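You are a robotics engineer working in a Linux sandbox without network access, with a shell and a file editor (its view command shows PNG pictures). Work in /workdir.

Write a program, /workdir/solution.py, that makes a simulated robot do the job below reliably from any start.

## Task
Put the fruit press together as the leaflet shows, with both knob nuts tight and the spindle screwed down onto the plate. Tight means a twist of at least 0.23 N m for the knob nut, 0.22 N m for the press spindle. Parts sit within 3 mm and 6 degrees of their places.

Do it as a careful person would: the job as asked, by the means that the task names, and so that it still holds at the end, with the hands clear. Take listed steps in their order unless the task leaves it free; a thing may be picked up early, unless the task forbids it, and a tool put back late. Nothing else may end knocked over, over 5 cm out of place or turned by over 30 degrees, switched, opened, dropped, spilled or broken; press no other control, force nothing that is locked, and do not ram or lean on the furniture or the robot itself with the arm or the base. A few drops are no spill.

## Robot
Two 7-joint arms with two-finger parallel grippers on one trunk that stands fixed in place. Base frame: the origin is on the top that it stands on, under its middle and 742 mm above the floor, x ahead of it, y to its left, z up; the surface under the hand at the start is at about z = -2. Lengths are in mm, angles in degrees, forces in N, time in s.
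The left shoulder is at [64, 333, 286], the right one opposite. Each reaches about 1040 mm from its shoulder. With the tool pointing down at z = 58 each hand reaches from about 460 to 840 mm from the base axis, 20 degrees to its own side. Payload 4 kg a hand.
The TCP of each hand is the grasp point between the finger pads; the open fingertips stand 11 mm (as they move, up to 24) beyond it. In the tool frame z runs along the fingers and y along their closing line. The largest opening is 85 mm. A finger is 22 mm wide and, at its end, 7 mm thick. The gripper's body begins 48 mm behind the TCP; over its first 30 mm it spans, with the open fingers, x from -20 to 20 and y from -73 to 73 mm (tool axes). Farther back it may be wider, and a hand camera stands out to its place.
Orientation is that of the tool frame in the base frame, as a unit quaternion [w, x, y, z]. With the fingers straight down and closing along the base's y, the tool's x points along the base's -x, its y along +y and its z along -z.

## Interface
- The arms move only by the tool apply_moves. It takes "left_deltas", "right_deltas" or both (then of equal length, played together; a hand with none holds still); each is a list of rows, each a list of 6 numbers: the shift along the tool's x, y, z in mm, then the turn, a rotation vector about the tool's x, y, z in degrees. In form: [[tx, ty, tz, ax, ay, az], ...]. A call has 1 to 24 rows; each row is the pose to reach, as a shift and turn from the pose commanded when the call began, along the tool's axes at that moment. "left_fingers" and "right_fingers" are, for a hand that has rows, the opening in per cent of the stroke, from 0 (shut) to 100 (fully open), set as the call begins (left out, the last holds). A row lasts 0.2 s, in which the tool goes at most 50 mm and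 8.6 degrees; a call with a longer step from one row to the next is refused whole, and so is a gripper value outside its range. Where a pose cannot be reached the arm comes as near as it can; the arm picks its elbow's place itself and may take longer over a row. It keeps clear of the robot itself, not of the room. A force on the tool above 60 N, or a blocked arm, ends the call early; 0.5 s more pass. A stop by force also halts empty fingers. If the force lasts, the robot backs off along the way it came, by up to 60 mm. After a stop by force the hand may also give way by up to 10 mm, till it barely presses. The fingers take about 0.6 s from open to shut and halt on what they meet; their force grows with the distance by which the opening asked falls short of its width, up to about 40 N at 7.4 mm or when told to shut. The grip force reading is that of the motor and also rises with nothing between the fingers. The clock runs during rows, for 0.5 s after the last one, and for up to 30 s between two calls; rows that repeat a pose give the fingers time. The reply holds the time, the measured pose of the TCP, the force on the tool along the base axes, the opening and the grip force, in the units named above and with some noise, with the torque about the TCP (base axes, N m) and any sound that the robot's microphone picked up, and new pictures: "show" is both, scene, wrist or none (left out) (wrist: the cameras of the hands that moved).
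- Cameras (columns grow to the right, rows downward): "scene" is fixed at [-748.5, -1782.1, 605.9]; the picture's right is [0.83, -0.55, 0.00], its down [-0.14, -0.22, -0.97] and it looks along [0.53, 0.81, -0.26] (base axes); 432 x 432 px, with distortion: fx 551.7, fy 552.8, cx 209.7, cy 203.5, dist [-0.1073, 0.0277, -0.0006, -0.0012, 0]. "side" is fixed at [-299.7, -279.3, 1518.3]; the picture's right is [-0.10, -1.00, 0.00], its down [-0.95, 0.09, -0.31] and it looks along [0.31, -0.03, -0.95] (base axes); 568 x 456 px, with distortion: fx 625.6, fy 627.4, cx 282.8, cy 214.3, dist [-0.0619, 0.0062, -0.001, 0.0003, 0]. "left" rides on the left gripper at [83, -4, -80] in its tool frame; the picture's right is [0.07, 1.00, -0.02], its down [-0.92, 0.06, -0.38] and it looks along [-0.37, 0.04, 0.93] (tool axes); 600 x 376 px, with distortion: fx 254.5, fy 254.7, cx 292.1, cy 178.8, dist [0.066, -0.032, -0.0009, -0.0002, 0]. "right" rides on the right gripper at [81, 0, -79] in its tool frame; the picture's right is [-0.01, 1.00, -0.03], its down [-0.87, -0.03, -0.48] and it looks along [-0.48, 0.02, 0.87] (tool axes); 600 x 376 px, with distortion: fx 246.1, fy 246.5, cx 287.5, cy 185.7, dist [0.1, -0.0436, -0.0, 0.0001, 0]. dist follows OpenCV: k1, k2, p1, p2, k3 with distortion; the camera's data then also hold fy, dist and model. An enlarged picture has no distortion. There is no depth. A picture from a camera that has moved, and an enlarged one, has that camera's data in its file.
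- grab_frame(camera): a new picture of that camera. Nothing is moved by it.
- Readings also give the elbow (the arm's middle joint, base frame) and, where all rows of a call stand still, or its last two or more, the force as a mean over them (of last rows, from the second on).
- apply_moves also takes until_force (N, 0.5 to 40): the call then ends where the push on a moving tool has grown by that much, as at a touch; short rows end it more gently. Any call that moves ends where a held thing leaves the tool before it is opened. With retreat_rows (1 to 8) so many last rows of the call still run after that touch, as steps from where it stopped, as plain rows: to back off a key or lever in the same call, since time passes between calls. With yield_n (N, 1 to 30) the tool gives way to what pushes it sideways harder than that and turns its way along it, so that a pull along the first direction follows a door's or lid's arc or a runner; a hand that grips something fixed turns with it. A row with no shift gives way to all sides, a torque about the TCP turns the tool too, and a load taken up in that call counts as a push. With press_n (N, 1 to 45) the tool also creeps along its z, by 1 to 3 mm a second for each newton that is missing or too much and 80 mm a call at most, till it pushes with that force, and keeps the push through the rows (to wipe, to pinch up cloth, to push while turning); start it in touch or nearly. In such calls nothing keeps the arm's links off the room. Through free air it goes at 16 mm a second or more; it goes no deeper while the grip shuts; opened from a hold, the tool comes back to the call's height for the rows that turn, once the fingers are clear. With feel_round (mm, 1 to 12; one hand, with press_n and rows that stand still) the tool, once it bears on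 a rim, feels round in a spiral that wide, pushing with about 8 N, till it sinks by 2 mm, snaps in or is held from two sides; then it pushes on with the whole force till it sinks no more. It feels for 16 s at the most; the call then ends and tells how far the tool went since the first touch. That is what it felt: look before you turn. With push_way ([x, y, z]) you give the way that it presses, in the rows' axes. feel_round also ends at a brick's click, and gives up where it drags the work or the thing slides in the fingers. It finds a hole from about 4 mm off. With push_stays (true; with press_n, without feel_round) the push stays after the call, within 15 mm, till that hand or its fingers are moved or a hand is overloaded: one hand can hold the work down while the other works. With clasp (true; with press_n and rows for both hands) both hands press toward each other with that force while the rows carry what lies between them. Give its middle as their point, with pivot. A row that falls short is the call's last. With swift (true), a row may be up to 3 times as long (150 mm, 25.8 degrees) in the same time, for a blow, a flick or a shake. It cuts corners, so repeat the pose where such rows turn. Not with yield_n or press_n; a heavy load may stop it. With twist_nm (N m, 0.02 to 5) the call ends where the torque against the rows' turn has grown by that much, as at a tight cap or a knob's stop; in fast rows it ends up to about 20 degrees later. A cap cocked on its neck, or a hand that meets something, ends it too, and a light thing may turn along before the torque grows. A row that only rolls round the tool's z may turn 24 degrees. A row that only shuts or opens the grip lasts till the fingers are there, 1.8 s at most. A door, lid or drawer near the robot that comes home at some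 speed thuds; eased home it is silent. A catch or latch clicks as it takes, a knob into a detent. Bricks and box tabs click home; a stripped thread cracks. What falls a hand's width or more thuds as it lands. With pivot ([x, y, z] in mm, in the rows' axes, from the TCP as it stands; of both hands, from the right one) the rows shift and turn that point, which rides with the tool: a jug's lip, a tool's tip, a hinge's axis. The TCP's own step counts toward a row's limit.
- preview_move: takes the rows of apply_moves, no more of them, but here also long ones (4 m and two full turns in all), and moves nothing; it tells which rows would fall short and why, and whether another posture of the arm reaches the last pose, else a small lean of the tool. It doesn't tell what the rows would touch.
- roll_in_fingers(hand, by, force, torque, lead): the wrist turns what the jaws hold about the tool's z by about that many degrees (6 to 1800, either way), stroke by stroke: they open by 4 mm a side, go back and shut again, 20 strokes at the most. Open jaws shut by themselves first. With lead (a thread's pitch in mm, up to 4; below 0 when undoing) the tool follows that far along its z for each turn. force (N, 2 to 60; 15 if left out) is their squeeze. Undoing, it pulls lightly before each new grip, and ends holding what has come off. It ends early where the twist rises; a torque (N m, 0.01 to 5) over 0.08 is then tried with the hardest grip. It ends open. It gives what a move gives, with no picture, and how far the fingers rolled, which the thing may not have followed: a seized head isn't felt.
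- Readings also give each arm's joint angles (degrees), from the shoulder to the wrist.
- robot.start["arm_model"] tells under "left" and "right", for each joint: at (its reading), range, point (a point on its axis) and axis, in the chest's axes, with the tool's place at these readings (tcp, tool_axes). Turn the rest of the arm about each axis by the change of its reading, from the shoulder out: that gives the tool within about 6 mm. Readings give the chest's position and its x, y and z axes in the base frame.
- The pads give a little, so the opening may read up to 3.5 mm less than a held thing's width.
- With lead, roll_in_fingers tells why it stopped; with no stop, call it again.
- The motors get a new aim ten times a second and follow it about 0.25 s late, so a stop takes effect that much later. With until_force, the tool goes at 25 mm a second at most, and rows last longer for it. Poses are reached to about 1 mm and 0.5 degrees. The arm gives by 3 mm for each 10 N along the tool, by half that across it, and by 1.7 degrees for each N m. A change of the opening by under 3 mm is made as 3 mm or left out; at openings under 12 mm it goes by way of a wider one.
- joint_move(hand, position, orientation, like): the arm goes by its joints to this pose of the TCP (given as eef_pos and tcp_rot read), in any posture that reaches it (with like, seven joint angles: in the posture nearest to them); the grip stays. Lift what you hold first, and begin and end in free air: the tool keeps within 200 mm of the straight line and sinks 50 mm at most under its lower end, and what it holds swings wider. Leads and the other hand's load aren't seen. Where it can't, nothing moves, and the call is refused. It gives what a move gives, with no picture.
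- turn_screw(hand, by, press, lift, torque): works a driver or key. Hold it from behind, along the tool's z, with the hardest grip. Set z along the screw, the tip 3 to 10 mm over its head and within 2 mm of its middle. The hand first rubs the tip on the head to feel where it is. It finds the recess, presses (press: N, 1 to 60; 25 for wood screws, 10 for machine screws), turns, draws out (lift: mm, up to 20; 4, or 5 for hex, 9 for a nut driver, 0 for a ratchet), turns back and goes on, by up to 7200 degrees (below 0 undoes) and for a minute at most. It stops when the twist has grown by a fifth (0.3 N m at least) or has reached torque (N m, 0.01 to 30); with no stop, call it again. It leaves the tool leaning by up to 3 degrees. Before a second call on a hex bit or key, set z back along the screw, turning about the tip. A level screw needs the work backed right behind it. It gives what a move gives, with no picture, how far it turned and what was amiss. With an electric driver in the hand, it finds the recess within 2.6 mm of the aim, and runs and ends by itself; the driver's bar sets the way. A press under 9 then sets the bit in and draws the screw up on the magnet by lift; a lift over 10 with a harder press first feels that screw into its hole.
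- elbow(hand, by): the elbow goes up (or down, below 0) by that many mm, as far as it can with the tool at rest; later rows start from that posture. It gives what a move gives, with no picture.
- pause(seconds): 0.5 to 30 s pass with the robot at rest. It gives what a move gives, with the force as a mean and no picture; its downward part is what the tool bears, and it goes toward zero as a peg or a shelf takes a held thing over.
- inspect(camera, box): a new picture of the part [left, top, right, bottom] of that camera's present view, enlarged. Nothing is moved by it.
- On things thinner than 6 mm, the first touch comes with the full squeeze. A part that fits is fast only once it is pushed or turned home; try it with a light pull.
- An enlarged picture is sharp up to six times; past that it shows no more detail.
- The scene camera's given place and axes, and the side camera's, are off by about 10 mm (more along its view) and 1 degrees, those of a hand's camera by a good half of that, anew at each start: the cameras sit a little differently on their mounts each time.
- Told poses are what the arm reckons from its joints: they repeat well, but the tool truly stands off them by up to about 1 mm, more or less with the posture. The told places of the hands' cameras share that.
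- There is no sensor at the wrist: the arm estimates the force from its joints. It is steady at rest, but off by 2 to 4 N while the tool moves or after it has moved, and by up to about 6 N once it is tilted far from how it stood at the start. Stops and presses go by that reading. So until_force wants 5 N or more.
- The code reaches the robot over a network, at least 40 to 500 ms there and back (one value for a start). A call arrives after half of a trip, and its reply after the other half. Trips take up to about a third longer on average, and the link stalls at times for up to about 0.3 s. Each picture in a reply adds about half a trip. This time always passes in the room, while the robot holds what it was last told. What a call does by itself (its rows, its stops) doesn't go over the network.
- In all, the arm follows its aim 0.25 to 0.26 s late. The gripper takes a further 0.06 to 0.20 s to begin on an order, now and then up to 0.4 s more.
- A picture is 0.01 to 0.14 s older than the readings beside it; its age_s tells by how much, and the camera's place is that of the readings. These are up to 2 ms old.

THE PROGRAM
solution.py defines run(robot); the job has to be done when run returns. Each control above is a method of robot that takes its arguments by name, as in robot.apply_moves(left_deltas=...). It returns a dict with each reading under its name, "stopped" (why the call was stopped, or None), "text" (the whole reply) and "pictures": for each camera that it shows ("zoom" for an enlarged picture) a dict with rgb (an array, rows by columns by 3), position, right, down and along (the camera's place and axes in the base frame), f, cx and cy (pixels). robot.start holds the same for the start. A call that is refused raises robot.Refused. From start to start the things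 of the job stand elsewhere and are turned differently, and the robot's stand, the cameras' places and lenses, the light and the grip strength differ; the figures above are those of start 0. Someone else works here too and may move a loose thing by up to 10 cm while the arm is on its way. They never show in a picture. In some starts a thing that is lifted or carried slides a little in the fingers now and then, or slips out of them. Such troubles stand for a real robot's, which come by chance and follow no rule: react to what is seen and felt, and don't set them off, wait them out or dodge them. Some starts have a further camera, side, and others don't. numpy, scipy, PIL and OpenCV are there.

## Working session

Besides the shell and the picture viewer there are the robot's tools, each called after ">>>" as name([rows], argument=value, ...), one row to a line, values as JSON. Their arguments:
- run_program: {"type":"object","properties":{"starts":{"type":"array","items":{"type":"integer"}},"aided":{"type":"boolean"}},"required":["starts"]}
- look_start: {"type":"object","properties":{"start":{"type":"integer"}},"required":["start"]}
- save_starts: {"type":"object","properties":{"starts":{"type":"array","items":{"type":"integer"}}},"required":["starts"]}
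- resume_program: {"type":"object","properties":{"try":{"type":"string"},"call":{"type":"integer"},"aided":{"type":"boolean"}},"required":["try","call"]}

Start 0 reads:
clock: 0.0
left_eef_pos: [369.8, -71.3, 364.2]
left_tcp_rot: [0.0, 0.0, 1.0, -0.001]
left_ft_force: [0.0, 0.0, 0.0]
left_torque: [0.0, 0.0, 0.0]
left_opening: 85.3
left_grip_force: 0.0
left_joint angles: [51.4, 27.3, -1.4, 60.3, 0.6, 92.4, 127.3]
left_elbow: [184.1, 183.0, 660.1]
right_eef_pos: [61.7, -675.6, 382.3]
right_tcp_rot: [0.0, 0.0, 1.0, 0.0]
right_ft_force: [0.0, 0.0, 0.0]
right_torque: [0.0, 0.0, 0.0]
right_opening: 85.3
right_grip_force: 0.2
right_joint angles: [-86.7, 4.2, 3.6, 88.2, -0.3, 87.6, -89.8]
right_elbow: [55.9, -361.8, 705.0]
chest position: [-0.1, 0.0, 285.9]
chest axes: [[1.0, -0.0001, 0.0], [0.0001, 1.0, 0.0], [0.0, 0.0, 1.0]]
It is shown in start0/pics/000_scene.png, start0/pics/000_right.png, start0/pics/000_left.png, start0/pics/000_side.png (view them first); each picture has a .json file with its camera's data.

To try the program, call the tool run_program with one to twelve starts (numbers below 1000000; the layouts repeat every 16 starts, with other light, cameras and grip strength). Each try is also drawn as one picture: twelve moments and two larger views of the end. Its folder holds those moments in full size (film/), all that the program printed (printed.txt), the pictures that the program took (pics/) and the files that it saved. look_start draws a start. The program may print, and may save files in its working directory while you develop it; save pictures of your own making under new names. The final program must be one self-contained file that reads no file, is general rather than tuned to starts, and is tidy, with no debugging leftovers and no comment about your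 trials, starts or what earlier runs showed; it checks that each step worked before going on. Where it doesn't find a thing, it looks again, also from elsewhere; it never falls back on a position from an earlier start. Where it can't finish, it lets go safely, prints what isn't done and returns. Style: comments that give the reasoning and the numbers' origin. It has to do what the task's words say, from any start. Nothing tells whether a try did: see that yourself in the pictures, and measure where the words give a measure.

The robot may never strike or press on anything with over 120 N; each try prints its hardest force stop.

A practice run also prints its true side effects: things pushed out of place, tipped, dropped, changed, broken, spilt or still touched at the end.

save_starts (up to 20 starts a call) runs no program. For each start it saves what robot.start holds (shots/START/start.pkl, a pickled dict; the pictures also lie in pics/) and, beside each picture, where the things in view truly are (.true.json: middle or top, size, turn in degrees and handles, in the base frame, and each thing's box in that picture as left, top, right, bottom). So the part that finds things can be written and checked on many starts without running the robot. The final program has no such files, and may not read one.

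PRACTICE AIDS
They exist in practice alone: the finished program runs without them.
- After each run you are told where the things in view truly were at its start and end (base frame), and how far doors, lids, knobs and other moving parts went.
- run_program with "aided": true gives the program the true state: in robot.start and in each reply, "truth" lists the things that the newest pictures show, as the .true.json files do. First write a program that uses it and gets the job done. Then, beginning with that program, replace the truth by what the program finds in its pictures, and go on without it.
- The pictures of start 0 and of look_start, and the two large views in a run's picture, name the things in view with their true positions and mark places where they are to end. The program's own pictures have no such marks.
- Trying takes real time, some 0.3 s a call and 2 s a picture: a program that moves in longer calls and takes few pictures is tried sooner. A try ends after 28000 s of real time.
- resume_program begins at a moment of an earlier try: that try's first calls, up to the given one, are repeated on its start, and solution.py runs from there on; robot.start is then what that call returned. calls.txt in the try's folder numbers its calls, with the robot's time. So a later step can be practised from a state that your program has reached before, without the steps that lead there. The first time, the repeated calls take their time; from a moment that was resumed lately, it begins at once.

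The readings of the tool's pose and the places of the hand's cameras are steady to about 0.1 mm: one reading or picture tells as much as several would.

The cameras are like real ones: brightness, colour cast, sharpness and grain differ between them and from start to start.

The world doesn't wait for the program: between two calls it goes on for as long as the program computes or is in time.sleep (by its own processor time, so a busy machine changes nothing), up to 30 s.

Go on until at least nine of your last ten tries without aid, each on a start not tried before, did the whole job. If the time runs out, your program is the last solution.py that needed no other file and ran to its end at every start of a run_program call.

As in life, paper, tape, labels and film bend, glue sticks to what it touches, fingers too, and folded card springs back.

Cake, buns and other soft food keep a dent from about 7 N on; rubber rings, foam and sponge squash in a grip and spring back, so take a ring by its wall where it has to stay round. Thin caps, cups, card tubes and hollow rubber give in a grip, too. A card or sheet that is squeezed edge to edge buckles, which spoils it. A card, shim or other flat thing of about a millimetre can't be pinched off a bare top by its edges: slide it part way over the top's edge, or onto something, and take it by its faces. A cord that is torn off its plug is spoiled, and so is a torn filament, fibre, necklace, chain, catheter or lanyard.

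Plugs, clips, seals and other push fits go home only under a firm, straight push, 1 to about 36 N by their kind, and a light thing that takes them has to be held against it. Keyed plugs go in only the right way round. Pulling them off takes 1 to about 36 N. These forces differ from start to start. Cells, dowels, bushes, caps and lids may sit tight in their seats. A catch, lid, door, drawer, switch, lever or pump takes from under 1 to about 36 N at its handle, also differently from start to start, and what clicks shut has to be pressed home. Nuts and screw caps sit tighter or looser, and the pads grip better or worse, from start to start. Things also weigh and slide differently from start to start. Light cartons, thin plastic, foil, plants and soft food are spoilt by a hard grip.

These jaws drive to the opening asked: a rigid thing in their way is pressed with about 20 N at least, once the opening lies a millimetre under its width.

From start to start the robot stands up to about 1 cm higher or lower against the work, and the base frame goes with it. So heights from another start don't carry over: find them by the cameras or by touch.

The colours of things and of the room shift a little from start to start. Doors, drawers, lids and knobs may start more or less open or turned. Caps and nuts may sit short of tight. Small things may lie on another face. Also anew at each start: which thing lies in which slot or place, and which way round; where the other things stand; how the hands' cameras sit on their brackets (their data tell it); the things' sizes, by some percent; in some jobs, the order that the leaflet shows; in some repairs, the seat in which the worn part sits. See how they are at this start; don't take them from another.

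```bash
cd /workdir; ls -laR . | head -50; cat start0/pics/*.json; nproc; free -g; python3 -V
```

```text
.:
total 16
drwxr-xr-x  4 agent agent 4096 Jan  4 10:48 .
drwxr-xr-x 22 root  root  4096 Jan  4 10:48 ..
drwxr-xr-x  2 agent agent 4096 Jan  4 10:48 pics
drwxr-xr-x  3 agent agent 4096 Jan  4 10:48 start0

./pics:
total 8
drwxr-xr-x 2 agent agent 4096 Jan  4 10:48 .
drwxr-xr-x 4 agent agent 4096 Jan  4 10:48 ..

./start0:
total 12
drwxr-xr-x 3 agent agent 4096 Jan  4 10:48 .
drwxr-xr-x 4 agent agent 4096 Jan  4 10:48 ..
drwxr-xr-x 2 agent agent 4096 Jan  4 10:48 pics

./start0/pics:
total 1316
drwxr-xr-x 2 agent agent   4096 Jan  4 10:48 .
drwxr-xr-x 3 agent agent   4096 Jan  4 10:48 ..
-rw-r--r-- 1 agent agent    272 Jan  1  1970 000_left.json
-rw-r--r-- 1 agent agent 304502 Jan  1  1970 000_left.png
-rw-r--r-- 1 agent agent    268 Jan  1  1970 000_right.json
-rw-r--r-- 1 agent agent 362685 Jan  1  1970 000_right.png
-rw-r--r-- 1 agent agent    277 Jan  1  1970 000_scene.json
-rw-r--r-- 1 agent agent 279115 Jan  1  1970 000_scene.png
-rw-r--r-- 1 agent agent    274 Jan  1  1970 000_side.json
-rw-r--r-- 1 agent agent 364651 Jan  1  1970 000_side.png
{"position": [287.6, -75.2, 444.1], "right": [-0.0714, 0.9974, 0.014], "down": [0.9244, 0.0609, 0.3766], "along": [0.3747, 0.0398, -0.9263], "f": 254.5, "cx": 292.1, "cy": 178.8, "fy": 254.7, "dist": [0.066, -0.032, -0.0009, -0.0002, 0], "model": "radial", "age_s": 0.033}{"position": [-19.4, -674.6, 462.2], "right": [0.0139, 0.9993, 0.0333], "down": [0.8746, -0.0283, 0.484], "along": [0.4846, 0.0225, -0.8744], "f": 246.1, "cx": 287.5, "cy": 185.7, "fy": 246.5, "dist": [0.1, -0.0436, -0.0, 0.0001, 0], "model": "radial", "age_s": 0.025}{"position": [-748.5, -1782.1, 605.9], "right": [0.8338, -0.5521, 0.0], "down": [-0.1427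, -0.2155, -0.966], "along": [0.5333, 0.8055, -0.2585], "f": 551.7, "cx": 209.7, "cy": 203.5, "fy": 552.8, "dist": [-0.1073, 0.0277, -0.0006, -0.0012, 0], "model": "radial", "age_s": 0.094}{"position": [-299.7, -279.3, 1518.3], "right": [-0.0966, -0.9953, 0.0], "down": [-0.9455, 0.0917, -0.3123], "along": [0.3109, -0.0302, -0.95], "f": 625.6, "cx": 282.8, "cy": 214.3, "fy": 627.4, "dist": [-0.0619, 0.0062, -0.001, 0.0003, 0], "model": "radial", "age_s": 0.06}2
               total        used        free      shared  buff/cache   available
Mem:               3           0           3           0           0           3
Swap:              0           0           0
Python 3.13.15
```

View /workdir/start0/pics/000_scene.png

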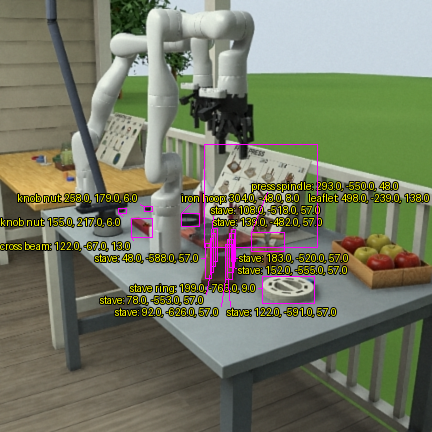

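View /workdir/start0/pics/000_right.png

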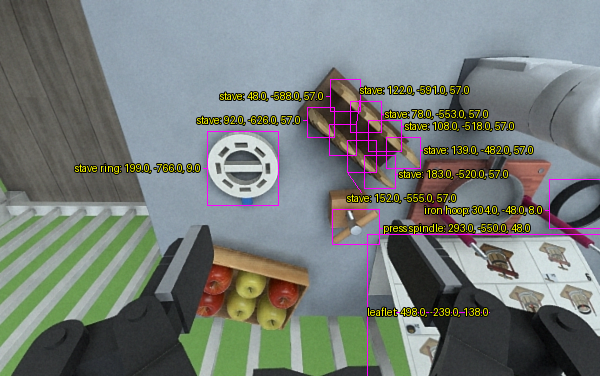

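View /workdir/start0/pics/000_left.png

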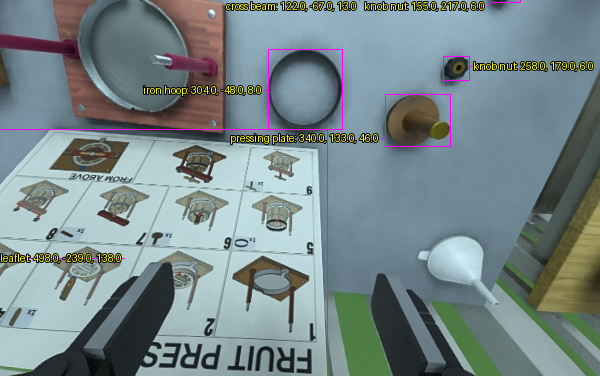

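View /workdir/start0/pics/000_side.png

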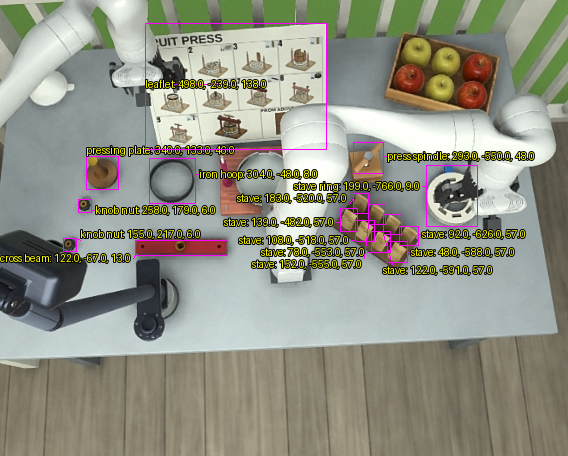

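>>> save_starts(starts=[0,1,2,3,4,5,6,7,8,9,10,11,12,13,14,15])

```text
shots/0: start.pkl, pics/000_scene.true.json, pics/000_right.true.json, pics/000_left.true.json, pics/000_side.true.json
shots/1: start.pkl, pics/000_scene.true.json, pics/000_right.true.json, pics/000_left.true.json, pics/000_side.true.json
shots/2: start.pkl, pics/000_scene.true.json, pics/000_right.true.json, pics/000_left.true.json, pics/000_side.true.json
shots/3: start.pkl, pics/000_scene.true.json, pics/000_right.true.json, pics/000_left.true.json, pics/000_side.true.json
shots/4: start.pkl, pics/000_scene.true.json, pics/000_right.true.json, pics/000_left.true.json, pics/000_side.true.json
shots/5: start.pkl, pics/000_scene.true.json, pics/000_right.true.json, pics/000_left.true.json, pics/000_side.true.json
shots/6: start.pkl, pics/000_scene.true.json, pics/000_right.true.json, pics/000_left.true.json, pics/000_side.true.json
shots/7: start.pkl, pics/000_scene.true.json, pics/000_right.true.json, pics/000_left.true.json, pics/000_side.true.json
shots/8: start.pkl, pics/000_scene.true.json, pics/000_right.true.json, pics/000_left.true.json, pics/000_side.true.json
shots/9: start.pkl, pics/000_scene.true.json, pics/000_right.true.json, pics/000_left.true.json, pics/000_side.true.json
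shots/10: start.pkl, pics/000_scene.true.json, pics/000_right.true.json, pics/000_left.true.json, pics/000_side.true.json
shots/11: start.pkl, pics/000_scene.true.json, pics/000_right.true.json, pics/000_left.true.json, pics/000_side.true.json
shots/12: start.pkl, pics/000_scene.true.json, pics/000_right.true.json, pics/000_left.true.json, pics/000_side.true.json
shots/13: start.pkl, pics/000_scene.true.json, pics/000_right.true.json, pics/000_left.true.json, pics/000_side.true.json
shots/14: start.pkl, pics/000_scene.true.json, pics/000_right.true.json, pics/000_left.true.json, pics/000_side.true.json
shots/15: start.pkl, pics/000_scene.true.json, pics/000_right.true.json, pics/000_left.true.json, pics/000_side.true.json
```

```bash
cd /workdir; ls -R shots | head -40; python3 -c "
import cv2, scipy, numpy, PIL; print(cv2.__version__, scipy.__version__, numpy.__version__, PIL.__version__)"; pip list 2>/dev/null
```

```text
shots:
0
1
10
11
12
13
14
15
2
3
4
5
6
7
8
9

shots/0:
pics
start.pkl

shots/0/pics:
000_left.json
000_left.png
000_left.true.json
000_right.json
000_right.png
000_right.true.json
000_scene.json
000_scene.png
000_scene.true.json
000_side.json
000_side.png
000_side.true.json

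shots/1:
pics
start.pkl

4.12.0 1.16.1 2.3.5 12.3.0
```

```bash
cd /workdir; cat shots/0/pics/000_side.true.json; echo; python3 -c "
import pickle
d=pickle.load(open('shots/0/start.pkl','rb'))
for k,v in d.items():
    if k=='pictures':
        for c,p in v.items(): print(c,{a:(b if a!='rgb' else b.shape) for a,b in p.items()})
    else: print(k,':',v)
"
```

```text
{"time_s": 0.0, "things": [{"name": "stave ring", "centre": [199.0, -766.0, 9.0], "size": [137.0, 158.0, 21.0], "yaw": -91.0, "tilt": 0, "foot_top_z": [-2.0, 19.0], "box": [426, 165, 477, 226]}, {"name": "stave", "centre": [139.0, -482.0, 57.0], "size": [32.0, 14.0, 109.0], "yaw": 49.0, "tilt": 0, "foot_top_z": [2.0, 111.0], "box": [340, 208, 357, 231]}, {"name": "stave", "centre": [108.0, -518.0, 57.0], "size": [32.0, 14.0, 109.0], "yaw": 49.0, "tilt": 0, "foot_top_z": [2.0, 111.0], "box": [355, 220, 374, 241]}, {"name": "stave", "centre": [78.0, -553.0, 57.0], "size": [32.0, 14.0, 109.0], "yaw": 49.0, "tilt": 0, "foot_top_z": [2.0, 111.0], "box": [371, 231, 390, 252]}, {"name": "stave", "centre": [48.0, -588.0, 57.0], "size": [32.0, 14.0, 109.0], "yaw": 49.0, "tilt": 0, "foot_top_z": [2.0, 111.0], "box": [387, 241, 407, 262]}, {"name": "stave", "centre": [183.0, -520.0, 57.0], "size": [32.0, 14.0, 109.0], "yaw": -128.0, "tilt": 0, "foot_top_z": [2.0, 111.0], "box": [353, 193, 368, 213]}, {"name": "stave", "centre": [152.0, -555.0, 57.0], "size": [32.0, 14.0, 109.0], "yaw": -131.0, "tilt": 0, "foot_top_z": [2.0, 111.0], "box": [368, 204, 385, 224]}, {"name": "stave", "centre": [122.0, -591.0, 57.0], "size": [32.0, 14.0, 109.0], "yaw": -131.0, "tilt": 0, "foot_top_z": [2.0, 111.0], "box": [383, 214, 401, 234]}, {"name": "stave", "centre": [92.0, -626.0, 57.0], "size": [32.0, 14.0, 109.0], "yaw": -131.0, "tilt":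 0, "foot_top_z": [2.0, 111.0], "box": [399, 226, 418, 245]}, {"name": "iron hoop", "centre": [304.0, -48.0, 8.0], "size": [115.0, 115.0, 20.0], "yaw": -105.0, "tilt": 0, "foot_top_z": [-2.0, 19.0], "box": [149, 158, 195, 203]}, {"name": "pressing plate", "centre": [340.0, 133.0, 46.0], "size": [82.0, 82.0, 96.0], "yaw": -63.0, "tilt": 0, "foot_top_z": [-2.0, 94.0], "box": [86, 156, 118, 189]}, {"name": "cross beam", "centre": [122.0, -67.0, 13.0], "size": [226.0, 33.0, 30.0], "yaw": -95.0, "tilt": 0, "foot_top_z": [-2.0, 28.0], "box": [135, 240, 227, 255]}, {"name": "knob nut", "centre": [155.0, 217.0, 6.0], "size": [32.0, 32.0, 17.0], "yaw": -84.0, "tilt": 0, "foot_top_z": [-2.0, 15.0], "box": [63, 238, 76, 251]}, {"name": "knob nut", "centre": [258.0, 179.0, 6.0], "size": [32.0, 32.0, 17.0], "yaw": -114.0, "tilt": 0, "foot_top_z": [-2.0, 15.0], "box": [78, 199, 91, 212]}, {"name": "press spindle", "centre": [293.0, -550.0, 48.0], "size": [102.0, 22.0, 89.0], "yaw": 132.0, "tilt": 0, "foot_top_z": [4.0, 93.0], "box": [353, 142, 383, 173]}, {"name": "leaflet", "centre": [498.0, -239.0, 138.0], "size": [444.0, 203.0, 280.0], "yaw": -90.0, "tilt": 0, "foot_top_z": [-2.0, 278.0], "box": [145, 23, 326, 149]}]}
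stopped : None
text : clock: 0.0
left_eef_pos: [369.8, -71.3, 364.2]
left_tcp_rot: [0.0, 0.0, 1.0, -0.001]
left_ft_force: [0.0, 0.0, 0.0]
left_torque: [0.0, 0.0, 0.0]
left_opening: 85.3
left_grip_force: 0.0
left_joint angles: [51.4, 27.3, -1.4, 60.3, 0.6, 92.4, 127.3]
left_elbow: [184.1, 183.0, 660.1]
right_eef_pos: [61.7, -675.6, 382.3]
right_tcp_rot: [0.0, 0.0, 1.0, 0.0]
right_ft_force: [0.0, 0.0, 0.0]
right_torque: [0.0, 0.0, 0.0]
right_opening: 85.3
right_grip_force: 0.2
right_joint angles: [-86.7, 4.2, 3.6, 88.2, -0.3, 87.6, -89.8]
right_elbow: [55.9, -361.8, 705.0]
chest position: [-0.1, 0.0, 285.9]
chest axes: [[1.0, -0.0001, 0.0], [0.0001, 1.0, 0.0], [0.0, 0.0, 1.0]]
clock : 0.0
left_eef_pos : [369.8, -71.3, 364.2]
left_tcp_rot : [0.0, 0.0, 1.0, -0.001]
left_ft_force : [0.0, 0.0, 0.0]
left_torque : [0.0, 0.0, 0.0]
left_opening : 85.3
left_grip_force : 0.0
left_joint angles : [51.4, 27.3, -1.4, 60.3, 0.6, 92.4, 127.3]
left_elbow : [184.1, 183.0, 660.1]
right_eef_pos : [61.7, -675.6, 382.3]
right_tcp_rot : [0.0, 0.0, 1.0, 0.0]
right_ft_force : [0.0, 0.0, 0.0]
right_torque : [0.0, 0.0, 0.0]
right_opening : 85.3
right_grip_force : 0.2
right_joint angles : [-86.7, 4.2, 3.6, 88.2, -0.3, 87.6, -89.8]
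right_elbow : [55.9, -361.8, 705.0]
chest position : [-0.1, 0.0, 285.9]
chest axes : [[1.0, -0.0001, 0.0], [0.0001, 1.0, 0.0], [0.0, 0.0, 1.0]]
scene {'position': array([ -748.5, -1782.1,   605.9]), 'right': array([ 0.8338, -0.5521,  0.    ]), 'down': array([-0.1427, -0.2155, -0.966 ]), 'along': array([ 0.5333,  0.8055, -0.2585]), 'f': 551.7, 'cx': 209.7, 'cy': 203.5, 'fy': 552.8, 'dist': array([-0.1073,  0.0277, -0.0006, -0.0012,  0.    ]), 'model': 'radial', 'age_s': 0.094, 'rgb': (432, 432, 3)}
right {'position': array([ -19.4, -674.6,  462.2]), 'right': array([0.0139, 0.9993, 0.0333]), 'down': array([ 0.8746, -0.0283,  0.484 ]), 'along': array([ 0.4846,  0.0225, -0.8744]), 'f': 246.1, 'cx': 287.5, 'cy': 185.7, 'fy': 246.5, 'dist': array([ 0.1   , -0.0436, -0.    ,  0.0001,  0.    ]), 'model': 'radial', 'age_s': 0.025, 'rgb': (376, 600, 3)}
left {'position': array([287.6, -75.2, 444.1]), 'right': array([-0.0714,  0.9974,  0.014 ]), 'down': array([0.9244, 0.0609, 0.3766]), 'along': array([ 0.3747,  0.0398, -0.9263]), 'f': 254.5, 'cx': 292.1, 'cy': 178.8, 'fy': 254.7, 'dist': array([ 0.066 , -0.032 , -0.0009, -0.0002,  0.    ]), 'model': 'radial', 'age_s': 0.033, 'rgb': (376, 600, 3)}
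side {'position': array([-299.7, -279.3, 1518.3]), 'right': array([-0.0966, -0.9953,  0.    ]), 'down': array([-0.9455,  0.0917, -0.3123]), 'along': array([ 0.3109, -0.0302, -0.95  ]), 'f': 625.6, 'cx': 282.8, 'cy': 214.3, 'fy': 627.4, 'dist': array([-0.0619,  0.0062, -0.001 ,  0.0003,  0.    ]), 'model': 'radial', 'age_s': 0.06, 'rgb': (456, 568, 3)}
arm_model : {'left': {'at': [51.41, 27.26, -1.39, 60.25, 0.62, 92.4, 127.35], 'range': [[-175.0, 175.0], [-126.0, 126.0], [-175.0, 175.0], [2.0, 145.0], [-175.0, 175.0], [-117.0, 117.0], [-175.0, 175.0]], 'point': [[60.0, 330.0, -128.3], [64.2, 333.4, 0.0], [129.3, 262.0, 187.1], [184.3, 182.8, 374.1], [305.7, 13.5, 383.3], [369.8, -70.7, 387.9], [369.8, -71.0, 220.5]], 'axis': [[0.0, 0.0, -1.0], [0.7816, 0.6237, 0.0], [0.2857, -0.358, 0.889], [0.7948, 0.6067, -0.0111], [0.6066, -0.7938, 0.0436], [0.7946, 0.6071, -0.0002], [0.0008, -0.0014, -1.0]], 'slides': [False, False, False, False, False, False, False], 'tcp': [369.9, -71.2, 78.4], 'tool_axes': [[-1.0, -0.0006, -0.0008], [-0.0006, 1.0, -0.0014], [0.0008, -0.0014, -1.0]]}, 'right': {'at': [-86.66, 4.23, 3.56, 88.23, -0.26, 87.58, -89.76], 'range': [[-175.0, 175.0], [-126.0, 126.0], [-175.0, 175.0], [2.0, 145.0], [-175.0, 175.0], [-117.0, 117.0], [-175.0, 175.0]], 'point': [[60.0, -330.0, -128.3], [54.6, -330.3, 0.0], [49.2, -346.2, 209.8], [56.4, -361.7, 419.6], [62.0, -569.9, 410.7], [61.8, -675.8, 406.1], [61.9, -675.7, 238.7]], 'axis': [[0.0, 0.0, 1.0], [0.9983, 0.0582, 0.0], [-0.0043, 0.0736, -0.9973], [1.0, -0.0038, -0.0046], [0.004, 0.9991, 0.0428], [1.0, -0.004, -0.0001], [0.0001, -0.0005, 1.0]], 'slides': [False, False, False, False, False, False, False], 'tcp': [61.9, -675.6, 96.6], 'tool_axes': [[-1.0, -0.0002, 0.0001], [-0.0002, 1.0, 0.0005], [-0.0001, 0.0005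, -1.0]]}}
```

```bash
cd /workdir; mkdir -p v; python3 -c "
import cv2,numpy as np
ims=[cv2.imread(f'shots/{i}/pics/000_side.png') for i in range(16)]
print([i.shape for i in ims])
for k in range(4):
    a=[cv2.resize(ims[4*k+j],(852,684),interpolation=cv2.INTER_CUBIC)[:560] for j in range(4)]
    cv2.imwrite(f'v/side{k}.png',np.vstack([np.hstack(a[:2]),np.hstack(a[2:])]))
"
```

```text
[(456, 568, 3), (456, 568, 3), (456, 568, 3), (456, 568, 3), (456, 568, 3), (456, 568, 3), (456, 568, 3), (456, 568, 3), (456, 568, 3), (456, 568, 3), (456, 568, 3), (456, 568, 3), (456, 568, 3), (456, 568, 3), (456, 568, 3), (456, 568, 3)]
```

View /workdir/v/side0.png

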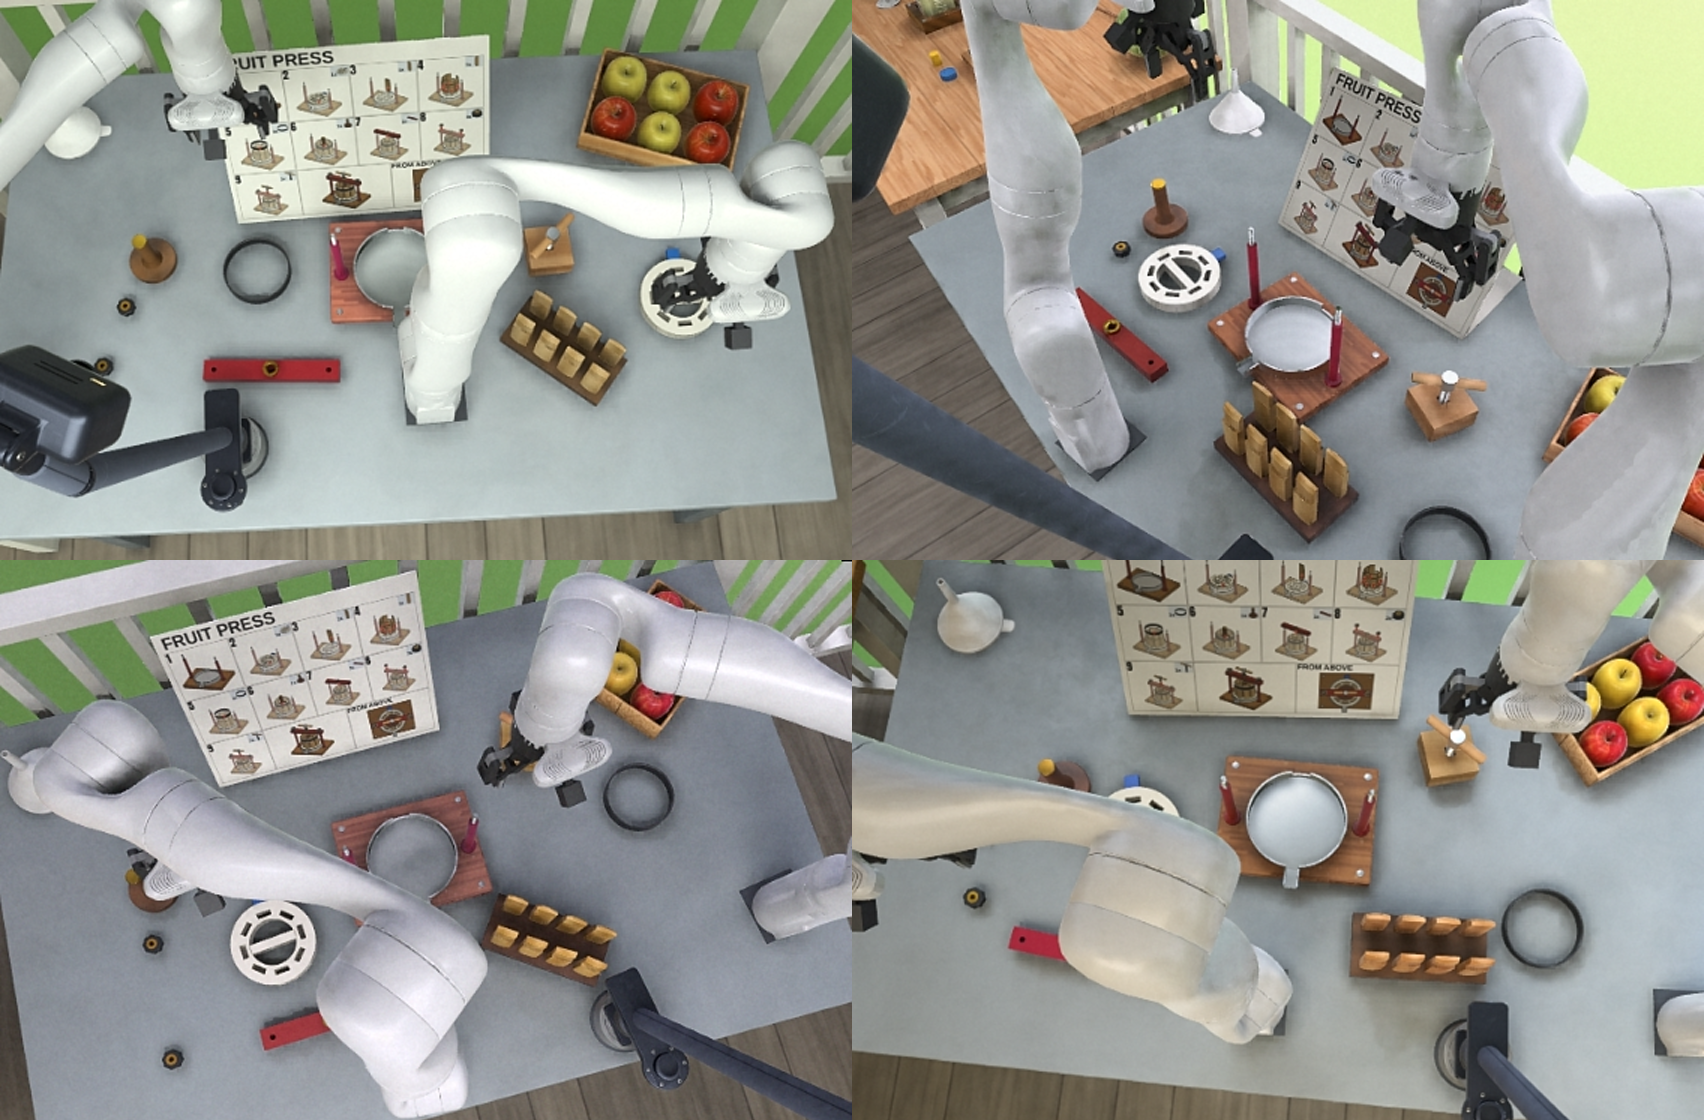

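```bash
cd /workdir; cat > truth.py <<'E'
import json,pickle,glob
def things(d):
    seen={}
    for f in sorted(glob.glob(f'{d}/pics/000_*.true.json')):
        for t in json.load(open(f))['things']:
            seen[(t['name'],tuple(t['centre']))]=t
    return list(seen.values())
if __name__=='__main__':
  for i in range(16):
    d=pickle.load(open(f'shots/{i}/start.pkl','rb'))
    print('==',i,'L',d['left_eef_pos'],'R',d['right_eef_pos'],list(d['pictures']), 'sh',d['arm_model']['left']['point'][0],d['arm_model']['right']['point'][0])
    T=things(f'shots/{i}')
    st=[t for t in T if t['name']=='stave']
    import numpy as np
    print('  staves',len(st),np.mean([t['centre'] for t in st],0).round(),st[0]['size'],[int(t['yaw']) for t in st],st[0]['foot_top_z'])
    print('  '+' | '.join(f"{t['name'].split()[-1]} {[int(x) for x in t['centre'][:2]]} {[int(x) for x in t['size']]} y{int(t['yaw'])} z{int(t['foot_top_z'][0])}"+(f" tilt{t['tilt']}" if t['tilt'] else '') for t in sorted(T,key=lambda t:t['name']) if t['name']!='stave'))
E
python3 truth.py
```

```text
== 0 L [369.8, -71.3, 364.2] R [61.7, -675.6, 382.3] ['scene', 'right', 'left', 'side'] sh [60.0, 330.0, -128.3] [60.0, -330.0, -128.3]
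  staves 8 [ 115. -554.   57.] [32.0, 14.0, 109.0] [49, 49, 49, 49, -128, -131, -131, -131] [2.0, 111.0]
  beam [122, -67] [226, 33, 30] y-95 z-2 | hoop [304, -48] [115, 115, 20] y-105 z-2 | nut [155, 217] [32, 32, 17] y-84 z-2 | nut [258, 179] [32, 32, 17] y-114 z-2 | leaflet [498, -239] [444, 203, 280] y-90 z-2 | spindle [293, -550] [102, 22, 89] y132 z4 | plate [340, 133] [82, 82, 96] y-63 z-2 | ring [199, -766] [137, 158, 21] y-91 z-2
== 1 L [422.1, 463.4, 392.3] R [376.7, 3.0, 355.0] ['scene', 'right', 'left', 'side'] sh [60.0, 330.0, -128.3] [60.0, -330.0, -128.3]
  staves 8 [208.  80.  60.] [34.0, 15.0, 118.0] [84, 84, 84, 84, -93, -96, -96, -96] [2.0, 119.0]
  beam [213, 472] [243, 36, 32] y-93 z-2 | hoop [260, -170] [124, 124, 22] y-117 z-2 | nut [272, 742] [34, 34, 18] y-132 z-2 | nut [356, 618] [34, 34, 18] y-106 z-2 | spindle [447, -36] [110, 24, 96] y121 z3 | plate [465, 614] [88, 88, 103] y-110 z-2 | block [447, -35] [80, 80, 42] y-115 z-2 | ring [388, 478] [148, 170, 23] y-101 z-2
== 2 L [414.4, 470.4, 334.5] R [373.2, 46.7, 305.4] ['scene', 'right', 'left', 'side'] sh [60.0, 330.0, -128.3] [60.0, -330.0, -128.3]
  staves 8 [171.  63.  59.] [33.0, 15.0, 113.0] [47, 47, 50, 42, -133, -133, -133, -133] [3.0, 116.0]
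  beam [194, 442] [233, 34, 31] y-97 z-1 | hoop [334, -195] [119, 119, 21] y-114 z-1 | nut [238, 705] [33, 33, 17] y-90 z-1 | nut [430, 670] [33, 33, 17] y-83 z-1 | spindle [498, -45] [105, 23, 92] y33 z5 | plate [521, 636] [84, 84, 99] y-102 z-1 | block [498, -45] [77, 77, 40] y-115 z-1 | ring [361, 482] [142, 163, 22] y-93 z-1
== 3 L [170.0, 662.3, 413.6] R [371.4, 57.5, 363.9] ['scene', 'right', 'left', 'side'] sh [60.0, 330.0, -128.3] [60.0, -330.0, -128.3]
  staves 8 [156.  85.  59.] [33.0, 15.0, 115.0] [90, 90, 90, 90, -91, -90, -90, -90] [1.0, 116.0]
  beam [120, 592] [239, 35, 31] y-99 z-3 | hoop [198, -107] [122, 122, 22] y-79 z-3 | nut [199, 781] [33, 33, 18] y-71 z-3 | nut [311, 777] [33, 33, 18] y-99 z-3 | spindle [468, 46] [108, 23, 94] y52 z3 | plate [388, 660] [86, 86, 101] y-96 z-3 | block [468, 46] [78, 78, 41] y-77 z-3 | ring [328, 536] [145, 166, 23] y-80 z-3
== 4 L [543.4, -16.6, 305.9] R [380.6, -498.1, 418.3] ['scene', 'right', 'left', 'side'] sh [60.0, 330.0, -128.3] [60.0, -330.0, -128.3]
  staves 8 [ 266. -549.   60.] [32.0, 15.0, 113.0] [131, 131, 131, 131, -49, -49, -49, -49] [3.0, 116.0]
  beam [121, -203] [233, 34, 31] y-50 z-1 | hoop [247, -42] [119, 119, 21] y-10 z-1 | nut [115, -4] [32, 32, 17] y-67 z-1 | nut [69, 43] [32, 32, 17] y-64 z-1 | leaflet [560, -97] [398, 182, 251] y-44 z-1 | spindle [538, -379] [105, 23, 92] y144 z5 | plate [146, 89] [84, 84, 98] y-25 z-1 | ring [606, -631] [141, 162, 22] y-62 z-1
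== 5 L [541.0, -60.0, 299.0] R [420.3, -464.7, 337.0] ['scene', 'right', 'left', 'side'] sh [60.0, 330.0, -128.3] [60.0, -330.0, -128.3]
  staves 8 [ 221. -380.   52.] [33.0, 15.0, 113.0] [97, 100, 97, 97, -83, -83, -83, -83] [-5.0, 109.0]
  beam [149, 52] [234, 35, 31] y-65 z-8 | hoop [329, 95] [119, 119, 21] y-63 z-8 | nut [146, 295] [33, 33, 17] y-95 z-8 | nut [226, 196] [33, 33, 17] y-85 z-8 | leaflet [573, -3] [436, 200, 276] y-72 z-8 | spindle [300, 255] [106, 23, 92] y-97 z-3 | plate [504, -349] [85, 85, 99] y-81 z-8 | ring [270, -593] [142, 163, 22] y-67 z-8
== 6 L [342.2, 476.9, 358.6] R [375.8, 17.2, 296.0] ['scene', 'right', 'left', 'side'] sh [60.0, 330.0, -128.3] [60.0, -330.0, -128.3]
  staves 8 [194.  71.  50.] [32.0, 15.0, 112.0] [99, 98, 98, 98, -82, -82, -82, -82] [-6.0, 105.0]
  beam [66, 529] [231, 34, 30] y-72 z-10 | hoop [219, -133] [118, 118, 21] y-80 z-10 | nut [154, 655] [32, 32, 17] y-85 z-10 | nut [195, 814] [32, 32, 17] y-88 z-10 | spindle [364, 757] [104, 23, 91] y106 z-4 | plate [452, 149] [83, 83, 97] y-103 z-10 | rack [194, 71] [199, 95, 21] y-82 z-10 | ring [257, 508] [140, 161, 22] y-121 z-10
== 7 L [450.6, -90.4, 303.7] R [382.7, -461.9, 350.6] ['scene', 'right', 'left', 'side'] sh [60.0, 330.0, -128.3] [60.0, -330.0, -128.3]
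  staves 8 [ 251. -332.   58.] [32.0, 15.0, 112.0] [141, 141, 141, 141, -39, -39, -39, -39] [2.0, 114.0]
  beam [126, -34] [231, 34, 30] y-69 z-2 | hoop [323, -559] [118, 118, 21] y-64 z-2 | nut [136, 201] [32, 32, 17] y-50 z-2 | nut [188, 212] [32, 32, 17] y-121 z-2 | leaflet [633, -95] [435, 200, 275] y-79 z-2 | spindle [441, -430] [104, 23, 91] y-33 z4 | plate [318, 266] [83, 83, 98] y-96 z-2 | ring [352, 54] [140, 161, 22] y-104 z-2
== 8 L [540.5, -58.7, 330.7] R [322.0, -499.3, 390.4] ['scene', 'right', 'left', 'side'] sh [60.0, 330.0, -128.3] [60.0, -330.0, -128.3]
  staves 8 [ 252. -421.   51.] [31.0, 14.0, 109.0] [84, 84, 80, 84, -96, -96, -96, -96] [-4.0, 105.0]
  beam [108, 28] [225, 33, 30] y-80 z-8 | hoop [414, -638] [115, 115, 20] y-47 z-8 | nut [214, 224] [31, 31, 17] y-53 z-8 | nut [301, 355] [31, 31, 17] y-95 z-8 | leaflet [613, -226] [424, 194, 268] y-97 z-8 | spindle [409, -445] [102, 22, 89] y148 z-2 | plate [336, 247] [81, 81, 95] y-30 z-8 | ring [322, 58] [137, 157, 21] y-86 z-8
== 9 L [538.0, -79.6, 300.1] R [401.0, -481.8, 386.8] ['scene', 'right', 'left', 'side'] sh [60.0, 330.0, -128.3] [60.0, -330.0, -128.3]
  staves 8 [ 243. -428.   53.] [33.0, 15.0, 115.0] [125, 125, 125, 125, -55, -55, -55, -55] [-5.0, 110.0]
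  beam [198, 20] [238, 35, 31] y-88 z-9 | hoop [329, -674] [121, 121, 21] y-105 z-9 | nut [96, 177] [33, 33, 18] y-120 z-9 | nut [225, 289] [33, 33, 18] y-86 z-9 | leaflet [617, -234] [416, 191, 263] y-95 z-9 | spindle [463, 188] [107, 23, 94] y-138 z-3 | plate [377, -381] [86, 86, 101] y-69 z-9 | ring [379, 36] [144, 166, 22] y-91 z-9
== 10 L [458.3, -39.8, 361.4] R [294.9, -456.6, 420.6] ['scene', 'right', 'left', 'side'] sh [60.0, 330.0, -128.3] [60.0, -330.0, -128.3]
  staves 8 [ 221. -430.   50.] [32.0, 15.0, 110.0] [101, 101, 101, 101, -82, -79, -79, -79] [-6.0, 105.0]
  beam [120, -21] [228, 34, 30] y-96 z-9 | hoop [474, -624] [116, 116, 21] y-103 z-9 | nut [162, 224] [32, 32, 17] y-103 z-9 | nut [74, 185] [32, 32, 17] y-109 z-9 | leaflet [604, 14] [405, 186, 256] y-91 z-9 | spindle [313, 264] [103, 22, 90] y-52 z-4 | plate [478, -325] [82, 82, 96] y-67 z-9 | ring [293, 86] [139, 159, 22] y-84 z-9
== 11 L [453.3, 80.3, 341.1] R [311.0, -212.4, 423.8] ['scene', 'right', 'left', 'side'] sh [60.0, 330.0, -128.3] [60.0, -330.0, -128.3]
  staves 8 [ 233. -229.   53.] [32.0, 14.0, 109.0] [102, 102, 102, 102, -78, -78, -78, -78] [-2.0, 107.0]
  beam [127, 122] [226, 33, 30] y-77 z-6 | hoop [411, 219] [115, 115, 20] y-39 z-6 | nut [167, 274] [32, 32, 17] y-90 z-6 | nut [111, 403] [32, 32, 17] y-98 z-6 | leaflet [602, -152] [429, 197, 271] y-83 z-6 | spindle [437, -336] [102, 22, 89] y177 z0 | plate [364, 338] [82, 82, 96] y-100 z-6 | ring [232, -472] [137, 158, 21] y-61 z-6
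== 12 L [540.1, -55.3, 304.7] R [385.5, -494.7, 411.9] ['scene', 'right', 'left', 'side'] sh [60.0, 330.0, -128.3] [60.0, -330.0, -128.3]
  staves 8 [ 298. -488.   59.] [33.0, 15.0, 113.0] [120, 116, 123, 120, -60, -60, -60, -60] [2.0, 115.0]
  beam [111, -226] [234, 35, 31] y-52 z-2 | hoop [497, -674] [120, 120, 21] y-78 z-2 | nut [90, 95] [33, 33, 17] y-35 z-2 | nut [-29, 94] [33, 33, 17] y-90 z-2 | leaflet [556, 89] [436, 200, 276] y-51 z-2 | spindle [600, -340] [106, 23, 92] y79 z4 | plate [142, 160] [85, 85, 99] y-35 z-2 | ring [268, 15] [142, 163, 22] y-57 z-2
== 13 L [366.4, 401.3, 416.2] R [375.6, 24.2, 302.8] ['scene', 'right', 'left', 'side'] sh [60.0, 330.0, -128.3] [60.0, -330.0, -128.3]
  staves 8 [154. 224.  57.] [32.0, 15.0, 111.0] [70, 70, 70, 73, -110, -110, -110, -110] [1.0, 113.0]
  beam [405, 526] [230, 34, 30] y-143 z-3 | hoop [116, -191] [117, 117, 21] y-171 z-3 | nut [591, 575] [32, 32, 17] y-139 z-3 | nut [582, 687] [32, 32, 17] y-178 z-3 | spindle [314, 67] [104, 23, 91] y-64 z3 | plate [679, 495] [83, 83, 97] y-103 z-3 | block [314, 67] [76, 76, 40] y-166 z-3 | ring [611, 359] [140, 161, 22] y-158 z-3
== 14 L [457.6, -46.8, 373.6] R [414.7, -503.9, 372.1] ['scene', 'right', 'left', 'side'] sh [60.0, 330.0, -128.3] [60.0, -330.0, -128.3]
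  staves 8 [ 380. -472.   53.] [31.0, 14.0, 109.0] [111, 111, 111, 111, -69, -69, -69, -69] [-2.0, 107.0]
  beam [126, -153] [226, 33, 30] y-57 z-6 | hoop [533, -665] [115, 115, 20] y-76 z-6 | nut [82, 6] [31, 31, 17] y-56 z-6 | nut [44, 166] [31, 31, 17] y-82 z-6 | leaflet [611, -46] [451, 207, 285] y-49 z-6 | spindle [531, -324] [102, 22, 89] y50 z0 | plate [125, 178] [82, 82, 95] y-58 z-6 | ring [247, 12] [137, 157, 21] y-63 z-6
== 15 L [368.8, -73.2, 326.0] R [408.7, -570.0, 362.0] ['scene', 'right', 'left', 'side'] sh [60.0, 330.0, -128.3] [60.0, -330.0, -128.3]
  staves 8 [ 285. -403.   58.] [34.0, 15.0, 117.0] [80, 87, 85, 85, -95, -95, -95, -99] [-1.0, 116.0]
  beam [164, 18] [242, 36, 32] y-73 z-5 | hoop [459, -599] [123, 123, 22] y-93 z-5 | nut [42, 185] [34, 34, 18] y-73 z-5 | nut [211, 229] [34, 34, 18] y-77 z-5 | leaflet [607, -147] [430, 197, 271] y-74 z-5 | spindle [304, 265] [109, 24, 95] y104 z1 | plate [440, -395] [87, 87, 102] y-85 z-5 | ring [332, 83] [147, 169, 23] y-69 z-5
```

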